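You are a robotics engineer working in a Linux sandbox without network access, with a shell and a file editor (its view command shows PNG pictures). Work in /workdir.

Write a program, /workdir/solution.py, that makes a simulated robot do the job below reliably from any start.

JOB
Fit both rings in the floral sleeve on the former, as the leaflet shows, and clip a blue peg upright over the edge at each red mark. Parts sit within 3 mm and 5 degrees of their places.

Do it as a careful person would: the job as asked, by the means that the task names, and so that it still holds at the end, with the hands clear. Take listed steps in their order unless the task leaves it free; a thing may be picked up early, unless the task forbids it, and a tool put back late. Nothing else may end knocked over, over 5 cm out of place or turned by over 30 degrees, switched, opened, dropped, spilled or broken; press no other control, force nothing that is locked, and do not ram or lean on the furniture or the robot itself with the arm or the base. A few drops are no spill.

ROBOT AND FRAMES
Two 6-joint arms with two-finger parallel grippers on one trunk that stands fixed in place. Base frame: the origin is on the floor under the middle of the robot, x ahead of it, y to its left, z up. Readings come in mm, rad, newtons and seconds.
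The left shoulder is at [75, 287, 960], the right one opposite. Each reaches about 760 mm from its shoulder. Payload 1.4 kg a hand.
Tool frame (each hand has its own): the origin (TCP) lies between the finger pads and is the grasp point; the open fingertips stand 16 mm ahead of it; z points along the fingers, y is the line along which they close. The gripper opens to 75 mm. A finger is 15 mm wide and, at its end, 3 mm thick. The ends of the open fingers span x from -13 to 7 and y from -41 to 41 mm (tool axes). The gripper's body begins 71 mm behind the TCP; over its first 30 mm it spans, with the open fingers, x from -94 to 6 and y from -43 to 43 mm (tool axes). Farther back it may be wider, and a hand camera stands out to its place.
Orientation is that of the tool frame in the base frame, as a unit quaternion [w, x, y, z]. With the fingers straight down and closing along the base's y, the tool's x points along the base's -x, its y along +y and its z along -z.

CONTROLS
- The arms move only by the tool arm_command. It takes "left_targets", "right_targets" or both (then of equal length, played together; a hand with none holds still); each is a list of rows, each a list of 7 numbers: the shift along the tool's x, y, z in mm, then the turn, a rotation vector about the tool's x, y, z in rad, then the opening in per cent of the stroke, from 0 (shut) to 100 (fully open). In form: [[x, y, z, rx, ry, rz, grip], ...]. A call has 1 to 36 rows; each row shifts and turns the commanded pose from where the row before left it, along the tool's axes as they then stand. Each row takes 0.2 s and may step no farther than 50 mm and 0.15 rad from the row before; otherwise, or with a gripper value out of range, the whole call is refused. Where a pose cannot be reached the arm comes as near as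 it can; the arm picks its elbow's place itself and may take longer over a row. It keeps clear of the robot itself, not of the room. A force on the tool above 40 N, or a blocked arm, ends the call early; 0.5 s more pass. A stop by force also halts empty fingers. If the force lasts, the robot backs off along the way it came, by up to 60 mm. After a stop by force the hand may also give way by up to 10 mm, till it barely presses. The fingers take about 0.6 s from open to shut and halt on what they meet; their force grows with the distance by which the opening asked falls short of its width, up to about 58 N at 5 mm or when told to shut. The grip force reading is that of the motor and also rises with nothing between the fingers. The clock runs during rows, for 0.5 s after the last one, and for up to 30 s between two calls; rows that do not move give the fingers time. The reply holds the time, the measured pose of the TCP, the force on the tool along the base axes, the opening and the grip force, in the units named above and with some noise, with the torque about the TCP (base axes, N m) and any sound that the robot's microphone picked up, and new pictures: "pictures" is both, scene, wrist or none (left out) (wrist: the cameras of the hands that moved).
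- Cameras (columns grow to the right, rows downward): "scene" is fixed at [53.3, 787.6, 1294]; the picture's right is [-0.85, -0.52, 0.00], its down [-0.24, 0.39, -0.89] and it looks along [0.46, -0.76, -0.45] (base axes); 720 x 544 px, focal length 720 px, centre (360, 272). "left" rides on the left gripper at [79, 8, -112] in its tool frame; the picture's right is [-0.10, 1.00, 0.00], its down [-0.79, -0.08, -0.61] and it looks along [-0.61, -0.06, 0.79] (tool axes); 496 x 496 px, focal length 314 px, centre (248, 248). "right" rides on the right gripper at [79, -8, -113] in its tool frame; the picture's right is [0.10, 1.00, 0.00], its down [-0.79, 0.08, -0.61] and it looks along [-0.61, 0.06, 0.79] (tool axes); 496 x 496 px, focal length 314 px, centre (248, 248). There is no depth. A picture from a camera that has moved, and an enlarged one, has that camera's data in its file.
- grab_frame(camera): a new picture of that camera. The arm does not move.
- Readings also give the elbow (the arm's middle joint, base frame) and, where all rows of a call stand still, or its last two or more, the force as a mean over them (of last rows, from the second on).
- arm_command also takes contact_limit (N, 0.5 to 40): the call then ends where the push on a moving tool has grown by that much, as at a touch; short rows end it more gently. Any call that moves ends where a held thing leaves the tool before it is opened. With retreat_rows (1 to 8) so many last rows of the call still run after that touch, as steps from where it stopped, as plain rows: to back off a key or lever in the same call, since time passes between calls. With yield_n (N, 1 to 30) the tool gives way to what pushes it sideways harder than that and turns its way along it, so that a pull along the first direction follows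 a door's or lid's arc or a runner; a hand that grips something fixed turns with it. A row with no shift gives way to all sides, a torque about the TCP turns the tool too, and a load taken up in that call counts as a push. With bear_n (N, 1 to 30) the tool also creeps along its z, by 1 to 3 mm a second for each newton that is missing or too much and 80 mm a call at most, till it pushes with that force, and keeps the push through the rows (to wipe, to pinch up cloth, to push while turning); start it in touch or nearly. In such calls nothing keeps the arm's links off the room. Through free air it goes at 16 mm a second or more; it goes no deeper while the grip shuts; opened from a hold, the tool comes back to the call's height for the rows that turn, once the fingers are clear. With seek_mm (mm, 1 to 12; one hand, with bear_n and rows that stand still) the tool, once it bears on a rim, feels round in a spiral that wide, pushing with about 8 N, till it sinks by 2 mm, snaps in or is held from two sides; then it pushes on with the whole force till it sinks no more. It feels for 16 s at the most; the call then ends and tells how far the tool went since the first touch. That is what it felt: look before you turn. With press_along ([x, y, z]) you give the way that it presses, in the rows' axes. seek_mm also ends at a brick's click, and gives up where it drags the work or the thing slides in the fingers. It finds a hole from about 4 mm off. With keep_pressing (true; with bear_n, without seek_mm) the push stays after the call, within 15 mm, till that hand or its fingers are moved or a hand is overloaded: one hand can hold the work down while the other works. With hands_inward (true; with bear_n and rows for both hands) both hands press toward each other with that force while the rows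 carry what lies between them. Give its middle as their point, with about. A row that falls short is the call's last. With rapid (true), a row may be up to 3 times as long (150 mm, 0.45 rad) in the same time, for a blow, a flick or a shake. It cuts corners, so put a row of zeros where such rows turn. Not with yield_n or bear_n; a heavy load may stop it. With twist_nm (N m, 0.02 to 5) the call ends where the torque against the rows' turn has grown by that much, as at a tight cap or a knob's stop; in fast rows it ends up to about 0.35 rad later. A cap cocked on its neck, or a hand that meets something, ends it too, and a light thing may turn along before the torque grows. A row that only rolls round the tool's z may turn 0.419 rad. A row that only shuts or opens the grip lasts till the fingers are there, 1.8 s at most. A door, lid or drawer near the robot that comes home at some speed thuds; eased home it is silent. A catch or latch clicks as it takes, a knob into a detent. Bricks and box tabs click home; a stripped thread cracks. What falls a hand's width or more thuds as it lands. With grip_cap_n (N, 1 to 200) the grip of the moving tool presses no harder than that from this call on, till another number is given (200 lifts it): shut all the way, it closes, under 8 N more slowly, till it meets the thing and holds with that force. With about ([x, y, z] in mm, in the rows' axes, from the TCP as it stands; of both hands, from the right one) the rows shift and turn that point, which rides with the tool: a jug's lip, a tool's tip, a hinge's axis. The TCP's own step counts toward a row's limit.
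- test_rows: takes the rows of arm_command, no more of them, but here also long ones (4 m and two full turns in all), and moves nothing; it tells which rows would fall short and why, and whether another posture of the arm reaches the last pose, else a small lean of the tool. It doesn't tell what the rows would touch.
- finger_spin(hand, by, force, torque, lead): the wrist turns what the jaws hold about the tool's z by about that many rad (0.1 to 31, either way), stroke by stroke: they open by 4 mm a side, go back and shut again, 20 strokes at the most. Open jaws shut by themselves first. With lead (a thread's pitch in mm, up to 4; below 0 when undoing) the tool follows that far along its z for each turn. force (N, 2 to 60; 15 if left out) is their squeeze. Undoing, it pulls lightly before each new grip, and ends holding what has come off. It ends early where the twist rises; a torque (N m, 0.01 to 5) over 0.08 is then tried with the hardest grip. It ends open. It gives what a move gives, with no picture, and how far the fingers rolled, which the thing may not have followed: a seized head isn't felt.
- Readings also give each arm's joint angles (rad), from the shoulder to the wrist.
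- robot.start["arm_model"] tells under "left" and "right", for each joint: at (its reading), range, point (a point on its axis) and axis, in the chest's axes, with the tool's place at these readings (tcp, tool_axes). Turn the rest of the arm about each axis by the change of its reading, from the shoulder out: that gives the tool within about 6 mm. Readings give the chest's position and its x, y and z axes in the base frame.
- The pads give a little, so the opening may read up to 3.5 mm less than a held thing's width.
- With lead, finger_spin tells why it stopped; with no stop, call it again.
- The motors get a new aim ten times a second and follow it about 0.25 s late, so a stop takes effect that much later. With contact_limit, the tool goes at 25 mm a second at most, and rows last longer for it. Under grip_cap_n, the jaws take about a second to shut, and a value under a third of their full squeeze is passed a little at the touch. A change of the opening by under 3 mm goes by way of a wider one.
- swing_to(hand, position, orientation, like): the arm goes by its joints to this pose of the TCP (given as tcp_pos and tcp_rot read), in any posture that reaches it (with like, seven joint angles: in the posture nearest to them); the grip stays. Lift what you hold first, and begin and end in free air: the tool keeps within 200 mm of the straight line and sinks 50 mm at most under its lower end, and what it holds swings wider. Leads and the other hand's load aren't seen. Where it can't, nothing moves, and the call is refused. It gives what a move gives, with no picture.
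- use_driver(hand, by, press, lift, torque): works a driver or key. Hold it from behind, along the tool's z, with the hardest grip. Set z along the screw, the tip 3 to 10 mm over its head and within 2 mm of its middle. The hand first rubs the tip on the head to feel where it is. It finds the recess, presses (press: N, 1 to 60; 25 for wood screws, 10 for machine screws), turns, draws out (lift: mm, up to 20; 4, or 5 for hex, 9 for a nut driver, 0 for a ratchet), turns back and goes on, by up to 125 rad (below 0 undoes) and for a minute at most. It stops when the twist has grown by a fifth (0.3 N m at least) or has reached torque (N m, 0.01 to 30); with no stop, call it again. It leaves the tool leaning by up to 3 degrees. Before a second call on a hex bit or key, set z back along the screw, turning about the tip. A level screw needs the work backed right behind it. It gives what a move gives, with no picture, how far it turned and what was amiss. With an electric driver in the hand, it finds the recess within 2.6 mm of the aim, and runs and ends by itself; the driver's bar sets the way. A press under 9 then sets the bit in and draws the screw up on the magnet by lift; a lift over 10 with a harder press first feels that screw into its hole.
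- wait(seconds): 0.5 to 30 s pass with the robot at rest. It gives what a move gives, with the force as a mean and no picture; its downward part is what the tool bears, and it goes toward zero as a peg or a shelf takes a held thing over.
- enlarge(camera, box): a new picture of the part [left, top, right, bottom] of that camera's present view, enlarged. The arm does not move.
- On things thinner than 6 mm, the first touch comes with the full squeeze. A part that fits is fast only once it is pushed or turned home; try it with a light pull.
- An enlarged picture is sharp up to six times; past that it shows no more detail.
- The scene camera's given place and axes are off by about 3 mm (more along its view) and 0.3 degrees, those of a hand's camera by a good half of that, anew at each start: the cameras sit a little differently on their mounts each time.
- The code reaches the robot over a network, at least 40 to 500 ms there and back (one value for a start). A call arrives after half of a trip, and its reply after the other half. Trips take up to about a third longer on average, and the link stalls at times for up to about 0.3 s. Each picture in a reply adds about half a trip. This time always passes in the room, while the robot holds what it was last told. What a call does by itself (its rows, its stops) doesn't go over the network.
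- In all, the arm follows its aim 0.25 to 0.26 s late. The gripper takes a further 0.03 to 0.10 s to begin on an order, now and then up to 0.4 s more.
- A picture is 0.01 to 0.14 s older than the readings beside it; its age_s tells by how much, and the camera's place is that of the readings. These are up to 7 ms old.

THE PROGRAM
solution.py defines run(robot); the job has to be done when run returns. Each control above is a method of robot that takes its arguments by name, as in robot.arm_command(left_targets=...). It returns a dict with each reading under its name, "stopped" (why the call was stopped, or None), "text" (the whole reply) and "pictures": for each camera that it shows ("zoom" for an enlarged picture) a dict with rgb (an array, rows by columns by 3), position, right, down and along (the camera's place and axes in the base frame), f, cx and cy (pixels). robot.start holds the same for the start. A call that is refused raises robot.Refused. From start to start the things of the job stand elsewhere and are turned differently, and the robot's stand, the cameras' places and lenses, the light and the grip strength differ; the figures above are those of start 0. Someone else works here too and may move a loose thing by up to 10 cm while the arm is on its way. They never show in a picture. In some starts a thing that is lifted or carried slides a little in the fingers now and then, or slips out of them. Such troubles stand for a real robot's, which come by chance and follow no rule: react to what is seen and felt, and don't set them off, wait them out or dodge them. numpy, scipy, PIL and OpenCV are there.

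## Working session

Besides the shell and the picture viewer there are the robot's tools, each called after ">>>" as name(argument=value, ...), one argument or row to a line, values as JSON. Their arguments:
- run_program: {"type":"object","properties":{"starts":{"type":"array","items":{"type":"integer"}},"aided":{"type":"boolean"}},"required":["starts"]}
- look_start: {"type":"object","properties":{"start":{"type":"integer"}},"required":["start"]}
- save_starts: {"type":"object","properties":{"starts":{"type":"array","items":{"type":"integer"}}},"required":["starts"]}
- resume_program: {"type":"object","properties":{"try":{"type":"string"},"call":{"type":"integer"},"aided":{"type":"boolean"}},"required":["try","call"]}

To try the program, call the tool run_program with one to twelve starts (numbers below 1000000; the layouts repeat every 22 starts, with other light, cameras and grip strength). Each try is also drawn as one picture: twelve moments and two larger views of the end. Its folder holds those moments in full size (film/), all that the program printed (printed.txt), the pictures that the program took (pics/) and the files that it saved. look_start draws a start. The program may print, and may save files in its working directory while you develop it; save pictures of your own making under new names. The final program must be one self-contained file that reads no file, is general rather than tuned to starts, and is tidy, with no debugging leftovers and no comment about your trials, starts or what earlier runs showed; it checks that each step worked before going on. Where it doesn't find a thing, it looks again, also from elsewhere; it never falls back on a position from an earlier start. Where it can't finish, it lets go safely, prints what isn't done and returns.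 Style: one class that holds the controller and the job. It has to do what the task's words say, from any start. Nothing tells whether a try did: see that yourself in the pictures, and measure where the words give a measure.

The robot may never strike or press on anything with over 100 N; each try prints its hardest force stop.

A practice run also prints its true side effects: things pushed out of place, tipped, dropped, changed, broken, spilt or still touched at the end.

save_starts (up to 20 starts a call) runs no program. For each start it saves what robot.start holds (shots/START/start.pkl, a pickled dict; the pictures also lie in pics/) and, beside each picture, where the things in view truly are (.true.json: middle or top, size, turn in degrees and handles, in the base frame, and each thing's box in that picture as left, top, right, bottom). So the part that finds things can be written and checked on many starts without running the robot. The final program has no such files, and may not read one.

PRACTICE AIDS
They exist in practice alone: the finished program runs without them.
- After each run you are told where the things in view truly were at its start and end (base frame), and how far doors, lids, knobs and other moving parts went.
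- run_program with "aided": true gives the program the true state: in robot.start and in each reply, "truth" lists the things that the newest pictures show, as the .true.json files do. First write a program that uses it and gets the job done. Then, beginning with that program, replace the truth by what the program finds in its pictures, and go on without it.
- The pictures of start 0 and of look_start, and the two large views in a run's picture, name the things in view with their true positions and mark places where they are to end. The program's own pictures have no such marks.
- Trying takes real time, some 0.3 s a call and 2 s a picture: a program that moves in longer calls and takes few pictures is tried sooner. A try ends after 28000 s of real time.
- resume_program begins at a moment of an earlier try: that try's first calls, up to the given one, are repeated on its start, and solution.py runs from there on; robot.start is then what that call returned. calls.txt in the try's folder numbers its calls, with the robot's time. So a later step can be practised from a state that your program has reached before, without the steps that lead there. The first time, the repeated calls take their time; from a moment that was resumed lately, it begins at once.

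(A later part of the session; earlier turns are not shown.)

```bash
cd /workdir; cat pegs.py
```

```text
    # ------------------------------------------------------------ turning the former

    def stand_by(self, hand):
        """Puts a hand where it is out of the other's way and its camera sees the top of the former."""
        aside, distance = (-25, 440) if hand == 'left' else (45, 500)
        goal = self.vantage(hand, Z * 110, aside * DEG, distance, 33 * DEG)
        if np.linalg.norm(goal[:3, 3] - self.tool(hand)[:3, 3]) > 40:
            self.travel(hand, goal)

    def post_tilt(self, hand, *angles):
        return self.best_tilt(hand, lambda tilt: [raised(post_pinch(a, tilt), 10) for a in angles], 42, 70)

    def turn_former(self, hand, post, goal):
        """Turns the former by one of its posts, till that post stands at the goal's bearing."""
        self.stand_by(other(hand))
        if self.turning:
            self.find_turn(other(hand))
        for _ in range(3):
            begin = yaw_of(self.world['former'].pose) + post * 120 * DEG
            angle = wrap(goal - begin)
            if abs(angle) < 5 * DEG:
                return
            tilt = self.post_tilt(hand, begin, goal).tilt
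            self.debug('turn', hand, post, begin / DEG, goal / DEG, tilt / DEG)

            def grasp(turned=0.0):
                return self.world['former'].pose @ post_pinch(post * 120 * DEG + turned, tilt)

            self.arms[hand].grip = 100 * 33 / STROKE
            self.travel(hand, self.lifted(hand, grasp(), 28))
            self.look(hand)
            axes = turn(Z * begin)
            if not self.settle(hand, self.hover(hand, grasp(), 23), spread([3, 2, 5], 1.3), CORNER, axes):
                raise Trouble('the fingers do not line up with the post')
            self.sink(hand, raised(grasp(), 0.5), CORNER)
            if not self.settle(hand, raised(grasp(), 0.5), spread([3, 2.5, 2], 2.2), CORNER, axes, tries=3):
                raise Trouble('the fingers do not get down beside the post')
            arc = np.linspace(0, angle + 2.5 * DEG * np.sign(angle), int(abs(angle) / (6.5 * DEG)) + 2)
            way_points = self.straight(hand, self.tool(hand), *[raised(grasp(turned), -3) for turned in arc[1:]])
            self.set_grip(hand, 0)
            self.check_grip(hand, 'post', POST_WIDTH - 2.5, POST_WIDTH + 2.5)
            self.turning = angle
            self.follow(hand, way_points, 42, pause=1, opening=33)
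            self.rise(hand, 30)
            self.find_turn(other(hand))
        raise Trouble('the former does not turn')

    def find_turn(self, hand):
        """Measures how far the former has turned, and checks that all on it has come along."""
        parts = ('former', 'sleeve', 'spoked')
        before = {name: self.world[name] for name in (*parts, *self.clipped.values())}

        def suppose(angle, unsure):
            motion = about(before['former'].pose[:3, 3], Z * angle)
            for name, item in before.items():
                more = doubt([1.2, 1.2, 0], [0, 0, unsure * (name != 'sleeve')])
                self.world[name] = moved(item, motion @ item.pose, item.doubt + more)

        view, best = self.snap(hand, Z * 100, 270), None
        for angle in np.linspace(self.turning, 0, int(abs(self.turning) / (12 * DEG)) + 2):
            suppose(angle, 3.5)
            trial = self.match(hand, view, self.camera(hand), {name: self.world[name] for name in ('board', *parts)})
            self.debug_look(hand, view, trial)
            if best is None or trial.score > best.score:
                best = trial
            if found(trial.things['former'], 0.8) and found(trial.things['spoked'], 0.8):
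                break
        suppose(wrap(yaw_of(best.things['former'].pose) - yaw_of(before['former'].pose)), 1.5)
        self.turning = 0
        self.look(hand, view=view)
        self.debug('turned', 'former', self.world['former'].pose[:3, 3], yaw_of(self.world['former'].pose) / DEG, yaw_of(self.world['spoked'].pose) / DEG)
        self.check_seats()

    def check_seats(self):
        """Stops the work where the spoked ring or the sleeve has left its seat."""
        for name in ('spoked', 'sleeve'):
            if not self.in_place(name, 9, 6) and self.world[name].seen > 100:
                raise Trouble(f'the {NAMES[name]} has left its seat')

    # ------------------------------------------------------------ the pegs

    def peg_place(self, mark, lean=PEG_CLIPPED / 2):
        """The pose of a peg whose jaws close evenly on the ring and the sleeve at that mark.

        At the usual lean its outer half stands upright against the sleeve. Pegs creep upward while the shade
        is handled, so the place lies the lower the more pegs are still to come.
        """
        ring, sleeve = self.world['spoked'].pose, self.world['sleeve'].pose
        angle = yaw_of(ring) + MARKS[mark]
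        rim = apply(sleeve, SLEEVE * spoke(angle - yaw_of(sleeve)) + Z * SLEEVE_HEIGHT)
        wall = min((rim - ring[:3, 3]) @ spoke(angle), SLEEVE)
        pivot = ring[:3, 3] * [1, 1, 0] + ((wall + RING - WIRE) / 2 + PEG_RISE * lean) * spoke(angle)
        height = (RIM + rim[2]) / 2 + PEG_RISE - PEG_CREEP * (len(MARKS) - len(self.clipped))
        return pose(pivot + Z * height, turn(Z * angle) @ turn(Y * lean))

    def peg_aim(self, mark):
        """Where a peg is let go: it leans out a little as it bites."""
        return raised(self.peg_place(mark, 4 * DEG), 0.2)

    def peg_tilt(self, hand, angle):
        """The tilt with which that hand best clips a peg on at that bearing."""
        place = pose(SLEEVE * spoke(angle) + Z * (RIM + PEG_RISE + 22), turn(Z * angle) @ turn(Y * PEG_ON_RAIL / 2))
        rack = [racked_peg(2) @ pose(yaw=10 * DEG)] if hand == 'left' else []
        return self.best_tilt(hand, lambda tilt: [p @ peg_pinch(-np.pi / 2, tilt) for p in [place] + rack], 36, 72)

    def straddle_peg(self, hand, peg, hold):
        """Looks at a standing peg, and brings the open fingers down beside its handles."""
        self.arms[hand].grip = 100 * 32 / STROKE
        grasp = self.world[peg].pose @ hold
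        hover = next((z for z in (22, 34, 46) if self.clearance(hand, raised(grasp, z), 32, peg) > 10), 58)
        self.travel(hand, self.lifted(hand, grasp, hover))
        for unsure in (doubt([0.3, 0.6, 1.2], 0.5), doubt([1, 6, 3], [5, 2, 2])):
            self.world[peg].doubt = self.world[peg].doubt + unsure
            self.look(hand)
            if found(self.world[peg], 0.45, 15):
                break
        else:
            raise Trouble('a peg is not in its place')
        rest = self.world[peg].pose
        self.go(hand, raised(rest @ hold, 14), raised(rest @ hold, 1), pace=12)
        self.settle(hand, rest @ hold, spread([2, 1.5, 1.3], 1.5), CORNER, rest[:3, :3])

    def lift_peg(self, hand, peg, hold, height):
        """Pinches a standing peg's handles, which opens its jaws, and lifts it by that height."""
        self.straddle_peg(hand, peg, hold)
        tool = self.tool(hand)
        self.rise(hand, height, shut=True)
        self.check_grip(hand, peg, 3, 10)
        held = inv(tool) @ self.world[peg].pose
        held = about(CORNER, np.cross(held[:3, 0], Y * np.sign(held[1, 0]))) @ held
        held[1, 3] = 0
        self.hold(hand, peg, thing(peg_solids(PEG_OPEN), held), doubt(0.25, 0.2), doubt([3.5, 0.3, 3.5], [1, 6, 1]), tool)

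    def release_peg(self, hand):
        """Lets the held peg's jaws close on the edge, and lifts the fingers clear."""
        peg = self.arms[hand].held
        self.let_go(hand, 28)
        self.world[peg] = thing(peg_solids(PEG_CLIPPED), self.world[peg].pose,
                                doubt([1.2, 1.2, 1.8], 2.5), doubt([0.2, 0.2, 0.3], 0.25))
        self.rise(hand, 24)

    def rail_hold(self, hand, peg, place, tilt):
        """A pinch at that tilt on the peg, were it standing at that place on the rail, or None."""
        for askew, spare, room in ((5, 20, 8), (10, 8, 1)):
            hold = peg_pinch((askew - 90) * DEG, tilt)
            if self.reach(hand, place @ hold, raised(place @ hold, 26)) > spare and self.clearance(hand, place @ hold, 32, peg) > room:
                return hold

    def slide_peg(self, hand, peg, tilt):
        """Slides a peg along the rail to where the fingers can take it at that tilt."""
        start = self.world[peg].pose
        places = (pose([PEG_SLOTS[0][0], y, PEG_SLOTS[0][2]], racked_peg(0)[:3, :3])
                  for y in np.arange(RAIL_END, start[1, 3], 15.0)[::-1])
        places = [place for place in places if self.rail_hold(hand, peg, place, tilt) is not None][:3]
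        if not places:
            raise Trouble('a peg cannot be taken from the rail')
        holds = [peg_pinch(heading * DEG, lean * DEG) for heading in (-85, 85) for lean in (40, 30, 20, 10)]
        hold = max(holds, key=lambda h: min(30, self.reach(hand, raised(start @ h, 22), places[-1] @ h)))
        self.debug('slide', peg, start[1, 3], places[-1][1, 3], bearing(hold[:3, 2]) / DEG, np.arccos(-hold[2, 2]) / DEG)
        self.straddle_peg(hand, peg, hold)
        held = inv(self.tool(hand)) @ self.world[peg].pose
        self.go(hand, raised(self.tool(hand), 2), raised(places[-1] @ inv(held), 1), pace=25, shut=True, pause=2, opening=28)
        place = pose([places[-1][0, 3], *(self.tool(hand) @ held)[1:3, 3]], places[-1][:3, :3])
        self.debug('slid to', place[:3, 3] - places[-1][:3, 3])
        self.world[peg] = moved(self.world[peg], place, doubt([0.3, 2.5, 2], [3, 0.5, 0.5]))
        self.rise(hand, 24)

    def fetch_peg(self, hand, tilt):
        """Takes a peg off the rail: the left hand from the left end of the row, the right from the right end."""
        if not self.racked:
            raise Trouble('no peg is left on the rail')
        peg = (max if hand == 'left' else min)(self.racked, key=lambda name: self.world[name].pose[1, 3])
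        if self.rail_hold(hand, peg, self.world[peg].pose, tilt) is None:
            self.slide_peg(hand, peg, tilt)
        hold = self.rail_hold(hand, peg, self.world[peg].pose, tilt)
        if hold is None:
            raise Trouble('a peg cannot be taken from the rail')
        self.debug('fetch', hand, peg, tilt / DEG, bearing(hold[:3, 2]) / DEG)
        self.lift_peg(hand, peg, hold, 26)
        self.racked.remove(peg)

    def peg_stage(self, hand, mark, height=0):
        """The tool's pose with the held peg where it is let go, or hovering so high over that."""
        goal = self.peg_aim(mark) @ inv(self.arms[hand].load.pose)
        return self.hover(hand, goal, height) if height else goal

    def bring_peg(self, hand, mark, height=22):
        """Carries the held peg to a mark, and watches and corrects it till its open jaws stand just over the edge."""
        arm = self.arms[hand]
        jaws, within = pose(-Z * 30), spread([1.2, 1.7, 4], [1.8, 1.8, 3])
        middle = self.peg_place(mark)[:3, 3] * [0.5, 0.5, 0.9]
        self.travel(hand, self.lifted(hand, self.peg_stage(hand, mark), 34))
        self.unsure_hold(hand, 1.5, 2.0)
        self.watch(hand, middle, 200)
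        self.go(hand, self.peg_stage(hand, mark, height), pace=8)
        for attempt in range(7):
            self.settle(hand, self.peg_stage(hand, mark, height), 0.8 * within, (arm.load.pose @ jaws)[:3, 3],
                        self.peg_aim(mark)[:3, :3], tries=4)
            self.watch(hand, middle, 200, own=attempt % 2 == 0)
            error = offset(inv(self.peg_stage(hand, mark, height) @ arm.load.pose) @ self.carried(hand).pose @ jaws, jaws)
            self.debug('peg error', height, error[:3], error[3:] / DEG)
            if (np.abs(error) < within * (1 + attempt / 8)).all():
                return
        raise Trouble('a peg does not line up')

    def seat_peg(self, hand, mark, lined_up):
        """Lowers the held peg's open jaws astride the edge; where they end amiss, lifts them a little and does it anew."""
        point, axes = apply(self.arms[hand].load.pose, -Z * 8), self.peg_aim(mark)[:3, :3]
        for attempt in range(5):
            if attempt:
                self.go(hand, self.peg_stage(hand, mark, 8), pace=8)
            if attempt or not lined_up:
                self.settle(hand, self.peg_stage(hand, mark, 8), spread([2.2, 1.5, 5], [1.8, 2.5, 3.5]), point, axes, tries=2)
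            error = self.sink(hand, self.peg_stage(hand, mark), point) @ axes
            if abs(error[0]) < 3 and np.hypot(*error[1:]) < 1.9 + 0.25 * attempt:
                return
        raise Trouble('a peg does not get down over the edge')

    def peg_sits(self, mark, shift=2.4, lean=4.0):
        """Whether the peg at that mark was last seen upright at its place."""
        peg = self.world[self.clipped[mark]]
        error = offset(inv(self.peg_place(mark)) @ peg.pose, np.eye(4))
        self.debug('peg placed', mark, error[:3], error[3:] / DEG, peg.seen, peg.share)
        return np.linalg.norm(error[:3]) < shift and np.linalg.norm(error[3:5]) < lean * DEG

    def clip_peg(self, hand, mark):
        """Clips a peg from the rail over the edge at a mark, and sets it right where it is not."""
        arm = self.arms[hand]
        tilt = self.peg_tilt(hand, yaw_of(self.peg_place(mark))).tilt
        self.stand_by(other(hand))
        for _ in range(3):
            new = mark not in self.clipped
            if new:
                if arm.held is None:
                    self.fetch_peg(hand, tilt)
                self.bring_peg(hand, mark)
            else:
                self.lift_peg(hand, self.clipped[mark], peg_pinch(-np.pi / 2, tilt), 8)
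                del self.clipped[mark]
            self.seat_peg(hand, mark, lined_up=new)
            peg = self.clipped[mark] = arm.held
            self.release_peg(hand)
            self.look(other(hand), Z * 105, 270)
            seen = found(self.world[peg], 0.55)
            self.look(hand)
            self.check_seats()
            if not seen and not found(self.world[peg], 0.55):
                raise Trouble('a peg did not stay on the edge')
            if self.peg_sits(mark):
                return

    def plan_pegs(self):
        """The bearings at which the right and the left hand stop turning each post, and the hand for the peg before it."""
        def post(hand, angle):
            return self.post_tilt(hand, angle).cost

        def peg(hand, angle):
            return self.peg_tilt(hand, angle).cost

        def strain(*costs):
            return max(costs) + 0.1 * sum(costs)

        last = min(np.array([120, 125]) * DEG, key=lambda a: 8 * (a > 121 * DEG) + strain(
            post('left', a), post('right', a + 120 * DEG), peg('right', a + 20 * DEG), min(peg(h, a - 20 * DEG) for h in HANDS)))
        half = min(np.arange(160, 201, 10) * DEG, key=lambda a: strain(post('left', a), post('right', a), peg('right', a - 60 * DEG)))
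        return half, last, min(HANDS, key=lambda hand: peg(hand, last - 20 * DEG))

    # ------------------------------------------------------------ the job

    def steps(self):
        """The leaflet's steps. The former is turned to bring each mark within reach, and ends as it stood."""
        for step in (self.survey, self.fit_plain_ring, self.fit_sleeve, self.fit_spoked_ring):
            yield step,
        half, last, hand = self.plan_pegs()
        self.debug('plan', half / DEG, last / DEG, hand)
        for post in (2, 0, 1):
            yield self.turn_former, 'right', post, half
            yield self.clip_peg, 'right', (3 * post - 2) % 9
            yield self.turn_former, 'left', post, last
            yield self.clip_peg, hand, (3 * post - 1) % 9
            yield self.clip_peg, 'right', 3 * post

    def recover(self):
        """After a step has failed: finds out what the hands still hold, and lifts them clear."""
        for hand, arm in self.arms.items():
            if arm.held is not None and self.width(hand) < 0.45 * arm.held_width:
                self.debug('LOST', hand, arm.held, self.carried(hand).pose[:3, 3])
                name = arm.held
                self.let_go(hand, 20)
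                self.racked.discard(name)
                if name not in NAMES:
                    del self.world[name]
            elif arm.held is None and arm.grip == 0:
                self.set_grip(hand, min(self.width(hand) + 14, STROKE))
            if arm.sightings and self.clearance(hand, self.tool(hand), self.width(hand)) < 25:
                self.rise(hand, 20)
                self.go(hand, self.lifted(hand, self.tool(hand), 35), pace=20)

    def attempt(self, step, *arguments):
        """Does a step; where it fails, recovers and does it anew."""
        for tries_left in (3, 2, 1, 0):
            try:
                return step(*arguments)
            except (Trouble, self.robot.Refused) as trouble:
                print(f'{step.__name__}: {trouble}')
                self.debug('TROUBLE', trouble)
                self.recover()
                if not tries_left:
                    raise

    def withdraw(self):
        """Puts back whatever a hand still holds, and takes the hands away from the work."""
        for hand, arm in self.arms.items():
            if arm.held is not None:
                self.travel(hand, self.lifted(hand, arm.origin, 40))
                self.settle(hand, raised(arm.origin, 30), spread([1.5, 1.5, 4], 1.5), CORNER)
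                self.descend(hand, arm.origin, spread(2, 2), np.eye(3))
                self.let_go(hand, arm.held_width + 14)
                self.rise(hand, 30)
            if arm.sightings:
                self.stand_by(hand)

    def undone(self):
        """What is not done, after a last look with both cameras."""
        if 'spoked' in self.fitted:
            for hand in HANDS:
                self.look(hand, Z * 105, 270)
            self.fitted -= {name for name in ('sleeve', 'spoked') if not self.in_place(name, 3, 5)}
        amiss = [f'the {NAMES[name]} is not in its place' for name in HOME if name not in self.fitted]
        amiss += [f'the peg at mark {mark + 1} sits amiss' for mark in self.clipped if not self.peg_sits(mark, 3, 5)]
        return amiss + [f'mark {mark + 1} has no peg' for mark in range(9) if mark not in self.clipped]

    def run(self):
        try:
            for step in self.steps():
                self.debug_step(step)
                self.attempt(*step)
        except (Trouble, self.robot.Refused):
            print('The job is given up.')
        try:
            self.attempt(self.withdraw)
        except (Trouble, self.robot.Refused):
            print('The hands could not be withdrawn.')
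        amiss = self.undone()
        print('Not done: ' + '; '.join(amiss) + '.' if amiss else 'Done.')
```

>>> run_program(
  starts=[0,1,2,3,4,8,9,11],
  aided=true,
)

```text
start 0: the program ran to its end; ended at 843 s after 601 calls; force stops 0; side effects: none; picture: runs/035_start0/film.png
truly, at the start (base frame, mm): plain ring middle [529.0, 385.0, 767.0], turned -90.0 degrees; floral sleeve middle [634.0, 230.0, 807.0], turned -90.0 degrees; spoked ring middle [629.0, -200.0, 773.0], turned -90.0 degrees; blue peg middle [462.0, -96.0, 806.0], turned 0.0 degrees; blue peg middle [462.0, -127.0, 806.0], turned 0.0 degrees; blue peg middle [462.0, -158.0, 806.0], turned 0.0 degrees; blue peg middle [462.0, -189.0, 806.0], turned 0.0 degrees; blue peg middle [462.0, -220.0, 806.0], turned 0.0 degrees; blue peg middle [462.0, -251.0, 806.0], turned 0.0 degrees; blue peg middle [462.0, -282.0, 806.0], turned 0.0 degrees; blue peg middle [462.0, -313.0, 806.0], turned 0.0 degrees; blue peg middle [462.0, -344.0, 806.0], turned 0.0 degrees; blue peg lever middle [454.0, -344.0, 803.0], turned to 9.7 degrees (shut 0.0, open 15.0); blue peg lever middle [454.0, -313.0, 803.0], turned to 9.7 degrees (shut 0.0, open 15.0); blue peg lever middle [454.0, -282.0, 803.0], turned to 9.7 degrees (shut 0.0, open 15.0); blue peg lever middle [454.0, -251.0, 803.0], turned to 9.7 degrees (shut 0.0, open 15.0)
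truly, at the end (base frame, mm): plain ring middle [634.0, 41.0, 775.0], turned -149.0 degrees; floral sleeve middle [635.0, 41.0, 835.0], turned -131.0 degrees; spoked ring middle [634.0, 41.0, 888.0], turned -91.0 degrees; blue peg middle [575.0, -10.0, 910.0], turned 5.0 degrees; blue peg middle [707.0, 13.0, 912.0], turned -6.0 degrees; blue peg middle [621.0, 118.0, 910.0], turned 21.0 degrees; blue peg middle [574.0, 91.0, 908.0], turned 10.0 degrees; blue peg middle [673.0, 108.0, 913.0], turned -7.0 degrees; blue peg middle [708.0, 67.0, 913.0], turned 24.0 degrees; blue peg middle [621.0, -36.0, 910.0], turned 14.0 degrees; blue peg middle [556.0, 41.0, 910.0], turned -40.0 degrees; blue peg lever middle [580.0, 86.0, 905.0], turned to 10.6 degrees (shut 0.0, open 15.0); blue peg lever middle [564.0, 41.0, 908.0], turned to 9.3 degrees (shut 0.0, open 15.0); blue peg lever middle [623.0, 110.0, 907.0], turned to 10.2 degrees (shut 0.0, open 15.0); blue peg lever middle [581.0, -5.0, 908.0], turned to 9.1 degrees (shut 0.0, open 15.0); blue peg lever middle [670.0, 102.0, 910.0], turned to 9.1 degrees (shut 0.0, open 15.0)
truly, parts that move: blue peg lever turns from 0 (shut) to 15 (open) degrees: 9.7 at the start, 9.5 to 9.7 on the way, 9.5 at the end; blue peg lever turns from 0 (shut) to 15 (open) degrees: 9.7 at the start, 9.5 to 9.7 on the way, 9.5 at the end; blue peg lever turns from 0 (shut) to 15 (open) degrees: 9.7 at the start, 9.5 to 9.7 on the way, 9.5 at the end; blue peg lever turns from 0 (shut) to 15 (open) degrees: 9.7 at the start, 9.5 to 9.7 on the way, 9.5 at the end; blue peg lever turns from 0 (shut) to 15 (open) degrees: 9.7 at the start, 9.6 to 9.7 on the way, 9.6 at the end; blue peg lever turns from 0 (shut) to 15 (open) degrees: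 9.7 at the start, 9.5 to 9.7 on the way, 9.5 at the end; blue peg lever turns from 0 (shut) to 15 (open) degrees: 9.7 at the start, 9.5 to 9.7 on the way, 9.5 at the end; blue peg lever turns from 0 (shut) to 15 (open) degrees: 9.7 at the start, 9.5 to 9.7 on the way, 9.5 at the end
Done.

start 1: the program ran to its end; ended at 744 s after 642 calls; force stops 0; side effects: none; picture: runs/035_start1/film.png
truly, at the start (base frame, mm): plain ring middle [579.0, 285.0, 767.0], turned -90.0 degrees; floral sleeve middle [684.0, 130.0, 807.0], turned -90.0 degrees; spoked ring middle [679.0, -300.0, 773.0], turned -90.0 degrees; blue peg middle [512.0, -196.0, 806.0], turned 0.0 degrees; blue peg middle [512.0, -227.0, 806.0], turned 0.0 degrees; blue peg middle [512.0, -258.0, 806.0], turned 0.0 degrees; blue peg middle [512.0, -289.0, 806.0], turned 0.0 degrees; blue peg middle [512.0, -320.0, 806.0], turned 0.0 degrees; blue peg middle [512.0, -351.0, 806.0], turned 0.0 degrees; blue peg middle [512.0, -382.0, 806.0], turned 0.0 degrees; blue peg middle [512.0, -413.0, 806.0], turned 0.0 degrees; blue peg middle [512.0, -444.0, 806.0], turned 0.0 degrees; blue peg lever middle [504.0, -444.0, 803.0], turned to 9.7 degrees (shut 0.0, open 15.0); blue peg lever middle [504.0, -413.0, 803.0], turned to 9.7 degrees (shut 0.0, open 15.0); blue peg lever middle [504.0, -382.0, 803.0], turned to 9.7 degrees (shut 0.0, open 15.0); blue peg lever middle [504.0, -351.0, 803.0], turned to 9.7 degrees (shut 0.0, open 15.0)
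truly, at the end (base frame, mm): plain ring middle [685.0, -59.0, 775.0], turned -140.0 degrees; floral sleeve middle [684.0, -58.0, 834.0], turned -118.0 degrees; spoked ring middle [685.0, -59.0, 888.0], turned -86.0 degrees; blue peg middle [621.0, -14.0, 909.0], turned 163.0 degrees; blue peg middle [665.0, 17.0, 911.0], turned 104.0 degrees; blue peg middle [718.0, 12.0, 912.0], turned 119.0 degrees; blue peg middle [756.0, -27.0, 910.0], turned 114.0 degrees; blue peg middle [761.0, -79.0, 910.0], turned 113.0 degrees; blue peg middle [730.0, -123.0, 909.0], turned 88.0 degrees; blue peg middle [678.0, -137.0, 910.0], turned 37.0 degrees; blue peg middle [630.0, -115.0, 909.0], turned -9.0 degrees; blue peg middle [607.0, -66.0, 912.0], turned 159.0 degrees; blue peg lever middle [627.0, -18.0, 906.0], turned to 11.6 degrees (shut 0.0, open 15.0); blue peg lever middle [615.0, -66.0, 909.0], turned to 10.1 degrees (shut 0.0, open 15.0); blue peg lever middle [667.0, 9.0, 909.0], turned to 10.6 degrees (shut 0.0, open 15.0); blue peg lever middle [635.0, -109.0, 906.0], turned to 10.3 degrees (shut 0.0, open 15.0)
truly, parts that move: blue peg lever turns from 0 (shut) to 15 (open) degrees: 9.7 at the start, 9.6 to 9.7 on the way, 9.6 at the end; blue peg lever turns from 0 (shut) to 15 (open) degrees: 9.7 at the start, 9.5 to 9.7 on the way, 9.5 at the end; blue peg lever turns from 0 (shut) to 15 (open) degrees: 9.7 at the start, 9.5 to 9.7 on the way, 9.5 at the end; blue peg lever turns from 0 (shut) to 15 (open) degrees: 9.7 at the start, 9.5 to 9.7 on the way, 9.5 at the end; blue peg lever turns from 0 (shut) to 15 (open) degrees: 9.7 at the start, 9.6 to 9.7 on the way, 9.6 at the end; blue peg lever turns from 0 (shut) to 15 (open) degrees: 9.7 at the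 start, 9.5 to 9.7 on the way, 9.5 at the end; blue peg lever turns from 0 (shut) to 15 (open) degrees: 9.7 at the start, 9.6 to 9.7 on the way, 9.6 at the end; blue peg lever turns from 0 (shut) to 15 (open) degrees: 9.7 at the start, 9.6 to 9.7 on the way, 9.6 at the end
Not done: the peg at mark 5 sits amiss.

start 2: the program ran to its end; ended at 790 s after 626 calls; force stops 0; side effects: none; picture: runs/035_start2/film.png
truly, at the start (base frame, mm): plain ring middle [529.0, 335.0, 767.0], turned -90.0 degrees; floral sleeve middle [634.0, 180.0, 807.0], turned -90.0 degrees; spoked ring middle [629.0, -250.0, 773.0], turned -90.0 degrees; blue peg middle [462.0, -146.0, 806.0], turned 0.0 degrees; blue peg middle [462.0, -177.0, 806.0], turned 0.0 degrees; blue peg middle [462.0, -208.0, 806.0], turned 0.0 degrees; blue peg middle [462.0, -239.0, 806.0], turned 0.0 degrees; blue peg middle [462.0, -270.0, 806.0], turned 0.0 degrees; blue peg middle [462.0, -301.0, 806.0], turned 0.0 degrees; blue peg middle [462.0, -332.0, 806.0], turned 0.0 degrees; blue peg middle [462.0, -363.0, 806.0], turned 0.0 degrees; blue peg middle [462.0, -394.0, 806.0], turned 0.0 degrees; blue peg lever middle [454.0, -394.0, 803.0], turned to 9.7 degrees (shut 0.0, open 15.0); blue peg lever middle [454.0, -363.0, 803.0], turned to 9.7 degrees (shut 0.0, open 15.0); blue peg lever middle [454.0, -332.0, 803.0], turned to 9.7 degrees (shut 0.0, open 15.0); blue peg lever middle [454.0, -146.0, 803.0], turned to 9.7 degrees (shut 0.0, open 15.0)
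truly, at the end (base frame, mm): plain ring middle [635.0, -9.0, 775.0], turned -147.0 degrees; floral sleeve middle [635.0, -9.0, 836.0], turned -131.0 degrees; spoked ring middle [635.0, -9.0, 888.0], turned -91.0 degrees; blue peg middle [574.0, -58.0, 912.0], turned -39.0 degrees; blue peg middle [707.0, -37.0, 911.0], turned -48.0 degrees; blue peg middle [622.0, 69.0, 912.0], turned -21.0 degrees; blue peg middle [575.0, 42.0, 909.0], turned -91.0 degrees; blue peg middle [674.0, 59.0, 912.0], turned -34.0 degrees; blue peg middle [708.0, 17.0, 913.0], turned -61.0 degrees; blue peg middle [674.0, -76.0, 912.0], turned -17.0 degrees; blue peg middle [620.0, -85.0, 914.0], turned -15.0 degrees; blue peg middle [556.0, -9.0, 912.0], turned -54.0 degrees; blue peg lever middle [580.0, 36.0, 907.0], turned to 11.0 degrees (shut 0.0, open 15.0); blue peg lever middle [564.0, -9.0, 909.0], turned to 9.7 degrees (shut 0.0, open 15.0); blue peg lever middle [623.0, 61.0, 909.0], turned to 10.3 degrees (shut 0.0, open 15.0); blue peg lever middle [580.0, -54.0, 909.0], turned to 8.8 degrees (shut 0.0, open 15.0)
truly, parts that move: blue peg lever turns from 0 (shut) to 15 (open) degrees: 9.7 at the start, 9.5 to 9.7 on the way, 9.5 at the end; blue peg lever turns from 0 (shut) to 15 (open) degrees: 9.7 at the start, 9.5 to 9.7 on the way, 9.5 at the end; blue peg lever turns from 0 (shut) to 15 (open) degrees: 9.7 at the start, 9.5 to 9.7 on the way, 9.5 at the end; blue peg lever turns from 0 (shut) to 15 (open) degrees: 9.7 at the start, 9.5 to 9.7 on the way, 9.5 at the end; blue peg lever turns from 0 (shut) to 15 (open) degrees: 9.7 at the start, 9.5 to 9.7 on the way, 9.5 at the end; blue peg lever turns from 0 (shut) to 15 (open) degrees: 9.7 at the start, 9.5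 to 9.7 on the way, 9.5 at the end; blue peg lever turns from 0 (shut) to 15 (open) degrees: 9.7 at the start, 9.5 to 9.7 on the way, 9.5 at the end; blue peg lever turns from 0 (shut) to 15 (open) degrees: 9.7 at the start, 9.6 to 9.7 on the way, 9.6 at the end
Not done: the sleeve is not in its place.

start 3: the program ran to its end; ended at 527 s after 423 calls; force stops 0; side effects: none; picture: runs/035_start3/film.png
truly, at the start (base frame, mm): plain ring middle [429.0, 235.0, 767.0], turned -90.0 degrees; floral sleeve middle [534.0, 80.0, 807.0], turned -90.0 degrees; spoked ring middle [529.0, -350.0, 773.0], turned -90.0 degrees; blue peg middle [362.0, -246.0, 806.0], turned 0.0 degrees; blue peg middle [362.0, -277.0, 806.0], turned 0.0 degrees; blue peg middle [362.0, -308.0, 806.0], turned 0.0 degrees; blue peg middle [362.0, -339.0, 806.0], turned 0.0 degrees; blue peg middle [362.0, -370.0, 806.0], turned 0.0 degrees; blue peg middle [362.0, -401.0, 806.0], turned 0.0 degrees; blue peg middle [362.0, -432.0, 806.0], turned 0.0 degrees; blue peg middle [362.0, -463.0, 806.0], turned 0.0 degrees; blue peg middle [362.0, -494.0, 806.0], turned 0.0 degrees; blue peg lever middle [354.0, -339.0, 803.0], turned to 9.7 degrees (shut 0.0, open 15.0); blue peg lever middle [354.0, -308.0, 803.0], turned to 9.7 degrees (shut 0.0, open 15.0); blue peg lever middle [354.0, -370.0, 803.0], turned to 9.7 degrees (shut 0.0, open 15.0); blue peg lever middle [354.0, -277.0, 803.0], turned to 9.7 degrees (shut 0.0, open 15.0)
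truly, at the end (base frame, mm): plain ring middle [532.0, -104.0, 780.0], turned -141.0 degrees; floral sleeve middle [534.0, -107.0, 840.0], turned -130.0 degrees; spoked ring middle [537.0, -110.0, 890.0], turned -90.0 degrees; blue peg middle [476.0, -62.0, 906.0], turned 135.0 degrees; blue peg middle [523.0, -34.0, 907.0], turned 111.0 degrees; blue peg middle [575.0, -43.0, 908.0], turned 84.0 degrees; blue peg middle [610.0, -83.0, 920.0], turned 135.0 degrees; blue peg middle [611.0, -138.0, 911.0], turned 126.0 degrees; blue peg middle [577.0, -178.0, 911.0], turned 138.0 degrees; blue peg middle [526.0, -189.0, 913.0], turned 128.0 degrees; blue peg middle [478.0, -162.0, 916.0], turned 124.0 degrees; blue peg middle [460.0, -112.0, 925.0], turned 177.0 degrees; blue peg lever middle [524.0, -42.0, 904.0], turned to 12.7 degrees (shut 0.0, open 15.0); blue peg lever middle [482.0, -67.0, 903.0], turned to 14.0 degrees (shut 0.0, open 15.0); blue peg lever middle [483.0, -157.0, 914.0], turned to 8.8 degrees (shut 0.0, open 15.0); blue peg lever middle [527.0, -181.0, 911.0], turned to 9.0 degrees (shut 0.0, open 15.0)
truly, parts that move: blue peg lever turns from 0 (shut) to 15 (open) degrees: 9.7 at the start, 9.6 to 9.7 on the way, 9.6 at the end; blue peg lever turns from 0 (shut) to 15 (open) degrees: 9.7 at the start, 9.6 to 9.7 on the way, 9.6 at the end; blue peg lever turns from 0 (shut) to 15 (open) degrees: 9.7 at the start, 9.6 to 9.7 on the way, 9.6 at the end; blue peg lever turns from 0 (shut) to 15 (open) degrees: 9.7 at the start, 9.5 to 9.7 on the way, 9.5 at the end; blue peg lever turns from 0 (shut) to 15 (open) degrees: 9.7 at the start, 9.5 to 9.7 on the way, 9.5 at the end; blue peg lever turns from 0 (shut) to 15 (open) degrees: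 9.6 at the start, 9.6 to 9.6 on the way, 9.6 at the end; blue peg lever turns from 0 (shut) to 15 (open) degrees: 9.5 at the start, 9.2 to 9.5 on the way, 9.2 at the end; blue peg lever turns from 0 (shut) to 15 (open) degrees: 9.5 at the start, 9.2 to 9.5 on the way, 9.2 at the end
turn_former: the sleeve has left its seat
Not done: the peg at mark 5 sits amiss; the peg at mark 6 sits amiss; the peg at mark 7 sits amiss; the peg at mark 1 sits amiss.

start 4: the program ran to its end; ended at 1063 s after 723 calls; force stops 0; side effects: none; picture: runs/035_start4/film.png
truly, at the start (base frame, mm): plain ring middle [529.0, 285.0, 767.0], turned -90.0 degrees; floral sleeve middle [634.0, 130.0, 807.0], turned -90.0 degrees; spoked ring middle [629.0, -300.0, 773.0], turned -90.0 degrees; blue peg middle [462.0, -196.0, 806.0], turned 0.0 degrees; blue peg middle [462.0, -227.0, 806.0], turned 0.0 degrees; blue peg middle [462.0, -258.0, 806.0], turned 0.0 degrees; blue peg middle [462.0, -289.0, 806.0], turned 0.0 degrees; blue peg middle [462.0, -382.0, 806.0], turned 0.0 degrees; blue peg middle [462.0, -413.0, 806.0], turned 0.0 degrees; blue peg middle [462.0, -444.0, 806.0], turned 0.0 degrees; blue peg lever middle [454.0, -444.0, 803.0], turned to 9.7 degrees (shut 0.0, open 15.0); blue peg lever middle [454.0, -413.0, 803.0], turned to 9.7 degrees (shut 0.0, open 15.0); blue peg lever middle [454.0, -382.0, 803.0], turned to 9.7 degrees (shut 0.0, open 15.0); blue peg lever middle [454.0, -351.0, 803.0], turned to 9.7 degrees (shut 0.0, open 15.0); blue peg lever middle [454.0, -196.0, 803.0], turned to 9.7 degrees (shut 0.0, open 15.0); blue peg lever middle [454.0, -320.0, 803.0], turned to 9.7 degrees (shut 0.0, open 15.0)
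truly, at the end (base frame, mm): plain ring middle [635.0, -59.0, 775.0], turned -144.0 degrees; floral sleeve middle [634.0, -58.0, 834.0], turned -142.0 degrees; spoked ring middle [635.0, -59.0, 888.0], turned -91.0 degrees; blue peg middle [575.0, -9.0, 909.0], turned 160.0 degrees; blue peg middle [622.0, 18.0, 912.0], turned 103.0 degrees; blue peg middle [674.0, 8.0, 910.0], turned 134.0 degrees; blue peg middle [708.0, -33.0, 911.0], turned 117.0 degrees; blue peg middle [709.0, -85.0, 910.0], turned 95.0 degrees; blue peg middle [675.0, -126.0, 909.0], turned 77.0 degrees; blue peg middle [621.0, -136.0, 912.0], turned 28.0 degrees; blue peg middle [575.0, -110.0, 910.0], turned -43.0 degrees; blue peg middle [556.0, -60.0, 911.0], turned -153.0 degrees; blue peg lever middle [581.0, -14.0, 907.0], turned to 11.6 degrees (shut 0.0, open 15.0); blue peg lever middle [564.0, -60.0, 908.0], turned to 10.9 degrees (shut 0.0, open 15.0); blue peg lever middle [623.0, 10.0, 909.0], turned to 10.1 degrees (shut 0.0, open 15.0); blue peg lever middle [581.0, -105.0, 907.0], turned to 10.4 degrees (shut 0.0, open 15.0)
truly, parts that move: blue peg lever turns from 0 (shut) to 15 (open) degrees: 9.7 at the start, 9.6 to 9.7 on the way, 9.6 at the end; blue peg lever turns from 0 (shut) to 15 (open) degrees: 9.7 at the start, 9.6 to 9.7 on the way, 9.6 at the end; blue peg lever turns from 0 (shut) to 15 (open) degrees: 9.7 at the start, 9.6 to 9.7 on the way, 9.6 at the end; blue peg lever turns from 0 (shut) to 15 (open) degrees: 9.7 at the start, 9.6 to 9.7 on the way, 9.6 at the end; blue peg lever turns from 0 (shut) to 15 (open) degrees: 9.7 at the start, 9.5 to 9.7 on the way, 9.5 at the end; blue peg lever turns from 0 (shut) to 15 (open) degrees: 9.7 at the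 start, 9.6 to 9.7 on the way, 9.6 at the end; blue peg lever turns from 0 (shut) to 15 (open) degrees: 9.7 at the start, 9.6 to 9.7 on the way, 9.6 at the end; blue peg lever turns from 0 (shut) to 15 (open) degrees: 9.7 at the start, 9.6 to 9.7 on the way, 9.6 at the end
fit_sleeve: the sleeve is not in its place
Done.

start 8: the program ran to its end; ended at 959 s after 705 calls; force stops 0; side effects: none; picture: runs/035_start8/film.png
truly, at the start (base frame, mm): plain ring middle [579.0, 285.0, 767.0], turned -90.0 degrees; floral sleeve middle [678.0, 117.0, 807.0], turned -90.0 degrees; spoked ring middle [679.0, -300.0, 773.0], turned -90.0 degrees; blue peg middle [512.0, -227.0, 806.0], turned 0.0 degrees; blue peg middle [512.0, -258.0, 806.0], turned 0.0 degrees; blue peg middle [512.0, -289.0, 806.0], turned 0.0 degrees; blue peg middle [512.0, -320.0, 806.0], turned 0.0 degrees; blue peg middle [512.0, -351.0, 806.0], turned 0.0 degrees; blue peg middle [512.0, -382.0, 806.0], turned 0.0 degrees; blue peg middle [512.0, -413.0, 806.0], turned 0.0 degrees; blue peg middle [512.0, -444.0, 806.0], turned 0.0 degrees; blue peg lever middle [504.0, -444.0, 803.0], turned to 9.7 degrees (shut 0.0, open 15.0); blue peg lever middle [504.0, -413.0, 803.0], turned to 9.7 degrees (shut 0.0, open 15.0); blue peg lever middle [504.0, -382.0, 803.0], turned to 9.7 degrees (shut 0.0, open 15.0); blue peg lever middle [504.0, -351.0, 803.0], turned to 9.7 degrees (shut 0.0, open 15.0); blue peg lever middle [504.0, -196.0, 803.0], turned to 9.7 degrees (shut 0.0, open 15.0)
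truly, at the end (base frame, mm): plain ring middle [685.0, -59.0, 775.0], turned -136.0 degrees; floral sleeve middle [684.0, -57.0, 834.0], turned -116.0 degrees; spoked ring middle [685.0, -59.0, 888.0], turned -85.0 degrees; blue peg middle [621.0, -14.0, 908.0], turned 165.0 degrees; blue peg middle [664.0, 16.0, 911.0], turned 144.0 degrees; blue peg middle [718.0, 12.0, 911.0], turned 132.0 degrees; blue peg middle [756.0, -26.0, 911.0], turned 120.0 degrees; blue peg middle [761.0, -78.0, 907.0], turned 117.0 degrees; blue peg middle [731.0, -122.0, 909.0], turned 79.0 degrees; blue peg middle [679.0, -137.0, 908.0], turned 34.0 degrees; blue peg middle [630.0, -115.0, 912.0], turned -33.0 degrees; blue peg middle [607.0, -66.0, 910.0], turned -114.0 degrees; blue peg lever middle [627.0, -19.0, 905.0], turned to 12.2 degrees (shut 0.0, open 15.0); blue peg lever middle [615.0, -66.0, 908.0], turned to 11.0 degrees (shut 0.0, open 15.0); blue peg lever middle [666.0, 9.0, 908.0], turned to 10.3 degrees (shut 0.0, open 15.0); blue peg lever middle [636.0, -110.0, 909.0], turned to 9.7 degrees (shut 0.0, open 15.0)
truly, parts that move: blue peg lever turns from 0 (shut) to 15 (open) degrees: 9.7 at the start, 9.5 to 9.7 on the way, 9.5 at the end; blue peg lever turns from 0 (shut) to 15 (open) degrees: 9.7 at the start, 9.5 to 9.7 on the way, 9.5 at the end; blue peg lever turns from 0 (shut) to 15 (open) degrees: 9.7 at the start, 9.5 to 9.7 on the way, 9.5 at the end; blue peg lever turns from 0 (shut) to 15 (open) degrees: 9.7 at the start, 9.5 to 9.7 on the way, 9.5 at the end; blue peg lever turns from 0 (shut) to 15 (open) degrees: 9.7 at the start, 9.5 to 9.7 on the way, 9.5 at the end; blue peg lever turns from 0 (shut) to 15 (open) degrees: 9.7 at the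 start, 9.5 to 9.7 on the way, 9.5 at the end; blue peg lever turns from 0 (shut) to 15 (open) degrees: 9.7 at the start, 9.5 to 9.7 on the way, 9.5 at the end; blue peg lever turns from 0 (shut) to 15 (open) degrees: 9.7 at the start, 9.5 to 9.7 on the way, 9.5 at the end
clip_peg: a peg does not get down over the edge
Done.

start 9: the program ran to its end; ended at 749 s after 482 calls; force stops 0; side effects: none; picture: runs/035_start9/film.png
truly, at the start (base frame, mm): plain ring middle [479.0, 235.0, 767.0], turned -90.0 degrees; floral sleeve middle [584.0, 80.0, 807.0], turned -90.0 degrees; spoked ring middle [579.0, -350.0, 773.0], turned -90.0 degrees; blue peg middle [412.0, -246.0, 806.0], turned 0.0 degrees; blue peg middle [412.0, -277.0, 806.0], turned 0.0 degrees; blue peg middle [412.0, -308.0, 806.0], turned 0.0 degrees; blue peg middle [412.0, -370.0, 806.0], turned 0.0 degrees; blue peg middle [412.0, -432.0, 806.0], turned 0.0 degrees; blue peg middle [412.0, -463.0, 806.0], turned 0.0 degrees; blue peg middle [412.0, -494.0, 806.0], turned 0.0 degrees; blue peg lever middle [404.0, -494.0, 803.0], turned to 9.7 degrees (shut 0.0, open 15.0); blue peg lever middle [404.0, -463.0, 803.0], turned to 9.7 degrees (shut 0.0, open 15.0); blue peg lever middle [404.0, -432.0, 803.0], turned to 9.7 degrees (shut 0.0, open 15.0); blue peg lever middle [404.0, -401.0, 803.0], turned to 9.7 degrees (shut 0.0, open 15.0); blue peg lever middle [404.0, -370.0, 803.0], turned to 9.7 degrees (shut 0.0, open 15.0); blue peg lever middle [404.0, -339.0, 803.0], turned to 9.7 degrees (shut 0.0, open 15.0)
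truly, at the end (base frame, mm): plain ring middle [583.0, -109.0, 775.0], turned -145.0 degrees; floral sleeve middle [581.0, -109.0, 841.0], turned -120.0 degrees; spoked ring middle [583.0, -109.0, 888.0], turned -91.0 degrees; blue peg middle [524.0, -59.0, 907.0], turned 163.0 degrees; blue peg middle [570.0, -33.0, 909.0], turned 130.0 degrees; blue peg middle [624.0, -43.0, 911.0], turned 163.0 degrees; blue peg middle [658.0, -85.0, 913.0], turned 133.0 degrees; blue peg middle [657.0, -139.0, 914.0], turned 169.0 degrees; blue peg middle [621.0, -179.0, 921.0], turned 95.0 degrees; blue peg middle [570.0, -187.0, 921.0], turned 155.0 degrees; blue peg middle [524.0, -160.0, 921.0], turned -179.0 degrees; blue peg middle [506.0, -110.0, 921.0], turned 173.0 degrees; blue peg lever middle [572.0, -41.0, 906.0], turned to 8.5 degrees (shut 0.0, open 15.0); blue peg lever middle [530.0, -64.0, 904.0], turned to 10.5 degrees (shut 0.0, open 15.0); blue peg lever middle [530.0, -156.0, 917.0], turned to 2.4 degrees (shut 0.0, open 15.0); blue peg lever middle [571.0, -181.0, 918.0], turned to 2.2 degrees (shut 0.0, open 15.0)
truly, parts that move: blue peg lever turns from 0 (shut) to 15 (open) degrees: 9.7 at the start, 9.5 to 9.7 on the way, 9.5 at the end; blue peg lever turns from 0 (shut) to 15 (open) degrees: 9.7 at the start, 9.5 to 9.7 on the way, 9.5 at the end; blue peg lever turns from 0 (shut) to 15 (open) degrees: 9.7 at the start, 9.5 to 9.7 on the way, 9.5 at the end; blue peg lever turns from 0 (shut) to 15 (open) degrees: 9.7 at the start, 9.5 to 9.7 on the way, 9.5 at the end; blue peg lever turns from 0 (shut) to 15 (open) degrees: 9.7 at the start, 9.5 to 9.7 on the way, 9.5 at the end; blue peg lever turns from 0 (shut) to 15 (open) degrees: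 9.7 at the start, 9.5 to 9.7 on the way, 9.5 at the end; blue peg lever turns from 0 (shut) to 15 (open) degrees: 9.7 at the start, 9.5 to 9.7 on the way, 9.5 at the end; blue peg lever turns from 0 (shut) to 15 (open) degrees: 9.7 at the start, 9.5 to 9.7 on the way, 9.5 at the end
clip_peg: a peg did not stay on the edge
clip_peg: a peg is not in its place
Not done: the sleeve is not in its place; the peg at mark 8 sits amiss; the peg at mark 9 sits amiss; the peg at mark 1 sits amiss; the peg at mark 3 sits amiss.

start 11: the program ran to its end; ended at 809 s after 702 calls; force stops 0; side effects: none; picture: runs/035_start11/film.png
truly, at the start (base frame, mm): plain ring middle [579.0, 385.0, 767.0], turned -90.0 degrees; floral sleeve middle [684.0, 230.0, 807.0], turned -90.0 degrees; spoked ring middle [679.0, -200.0, 773.0], turned -90.0 degrees; blue peg middle [512.0, -96.0, 806.0], turned 0.0 degrees; blue peg middle [512.0, -127.0, 806.0], turned 0.0 degrees; blue peg middle [512.0, -158.0, 806.0], turned 0.0 degrees; blue peg middle [512.0, -189.0, 806.0], turned 0.0 degrees; blue peg middle [512.0, -220.0, 806.0], turned 0.0 degrees; blue peg middle [512.0, -251.0, 806.0], turned 0.0 degrees; blue peg middle [512.0, -282.0, 806.0], turned 0.0 degrees; blue peg middle [512.0, -313.0, 806.0], turned 0.0 degrees; blue peg middle [512.0, -344.0, 806.0], turned 0.0 degrees; blue peg lever middle [504.0, -96.0, 803.0], turned to 9.7 degrees (shut 0.0, open 15.0); blue peg lever middle [504.0, -127.0, 803.0], turned to 9.7 degrees (shut 0.0, open 15.0); blue peg lever middle [504.0, -344.0, 803.0], turned to 9.7 degrees (shut 0.0, open 15.0); blue peg lever middle [504.0, -313.0, 803.0], turned to 9.7 degrees (shut 0.0, open 15.0)
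truly, at the end (base frame, mm): plain ring middle [685.0, 41.0, 775.0], turned -144.0 degrees; floral sleeve middle [687.0, 41.0, 845.0], turned -127.0 degrees; spoked ring middle [685.0, 41.0, 888.0], turned -88.0 degrees; blue peg middle [626.0, -12.0, 920.0], turned 73.0 degrees; blue peg middle [759.0, 14.0, 921.0], turned 11.0 degrees; blue peg middle [670.0, 116.0, 920.0], turned 92.0 degrees; blue peg middle [621.0, 86.0, 918.0], turned 24.0 degrees; blue peg middle [722.0, 107.0, 924.0], turned 24.0 degrees; blue peg middle [756.0, 69.0, 923.0], turned -18.0 degrees; blue peg middle [727.0, -26.0, 923.0], turned -140.0 degrees; blue peg middle [607.0, 36.0, 921.0], turned 72.0 degrees; blue peg lever middle [627.0, 82.0, 915.0], turned to 4.2 degrees (shut 0.0, open 15.0); blue peg lever middle [614.0, 36.0, 918.0], turned to 2.4 degrees (shut 0.0, open 15.0); blue peg lever middle [672.0, 109.0, 917.0], turned to 3.3 degrees (shut 0.0, open 15.0); blue peg lever middle [631.0, -7.0, 917.0], turned to 2.9 degrees (shut 0.0, open 15.0); blue peg lever middle [719.0, 101.0, 920.0], turned to 3.2 degrees (shut 0.0, open 15.0)
truly, parts that move: blue peg lever turns from 0 (shut) to 15 (open) degrees: 9.7 at the start, 9.5 to 9.7 on the way, 9.5 at the end; blue peg lever turns from 0 (shut) to 15 (open) degrees: 9.7 at the start, 9.5 to 9.7 on the way, 9.5 at the end; blue peg lever turns from 0 (shut) to 15 (open) degrees: 9.7 at the start, 9.6 to 9.7 on the way, 9.7 at the end; blue peg lever turns from 0 (shut) to 15 (open) degrees: 9.7 at the start, 9.5 to 9.7 on the way, 9.5 at the end; blue peg lever turns from 0 (shut) to 15 (open) degrees: 9.7 at the start, 9.5 to 9.7 on the way, 9.5 at the end; blue peg lever turns from 0 (shut) to 15 (open) degrees: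 9.7 at the start, 9.5 to 9.7 on the way, 9.5 at the end; blue peg lever turns from 0 (shut) to 15 (open) degrees: 9.7 at the start, 9.5 to 9.7 on the way, 9.5 at the end; blue peg lever turns from 0 (shut) to 15 (open) degrees: 9.7 at the start, 9.5 to 9.7 on the way, 9.5 at the end
clip_peg: a peg does not get down over the edge
Not done: the sleeve is not in its place.
```

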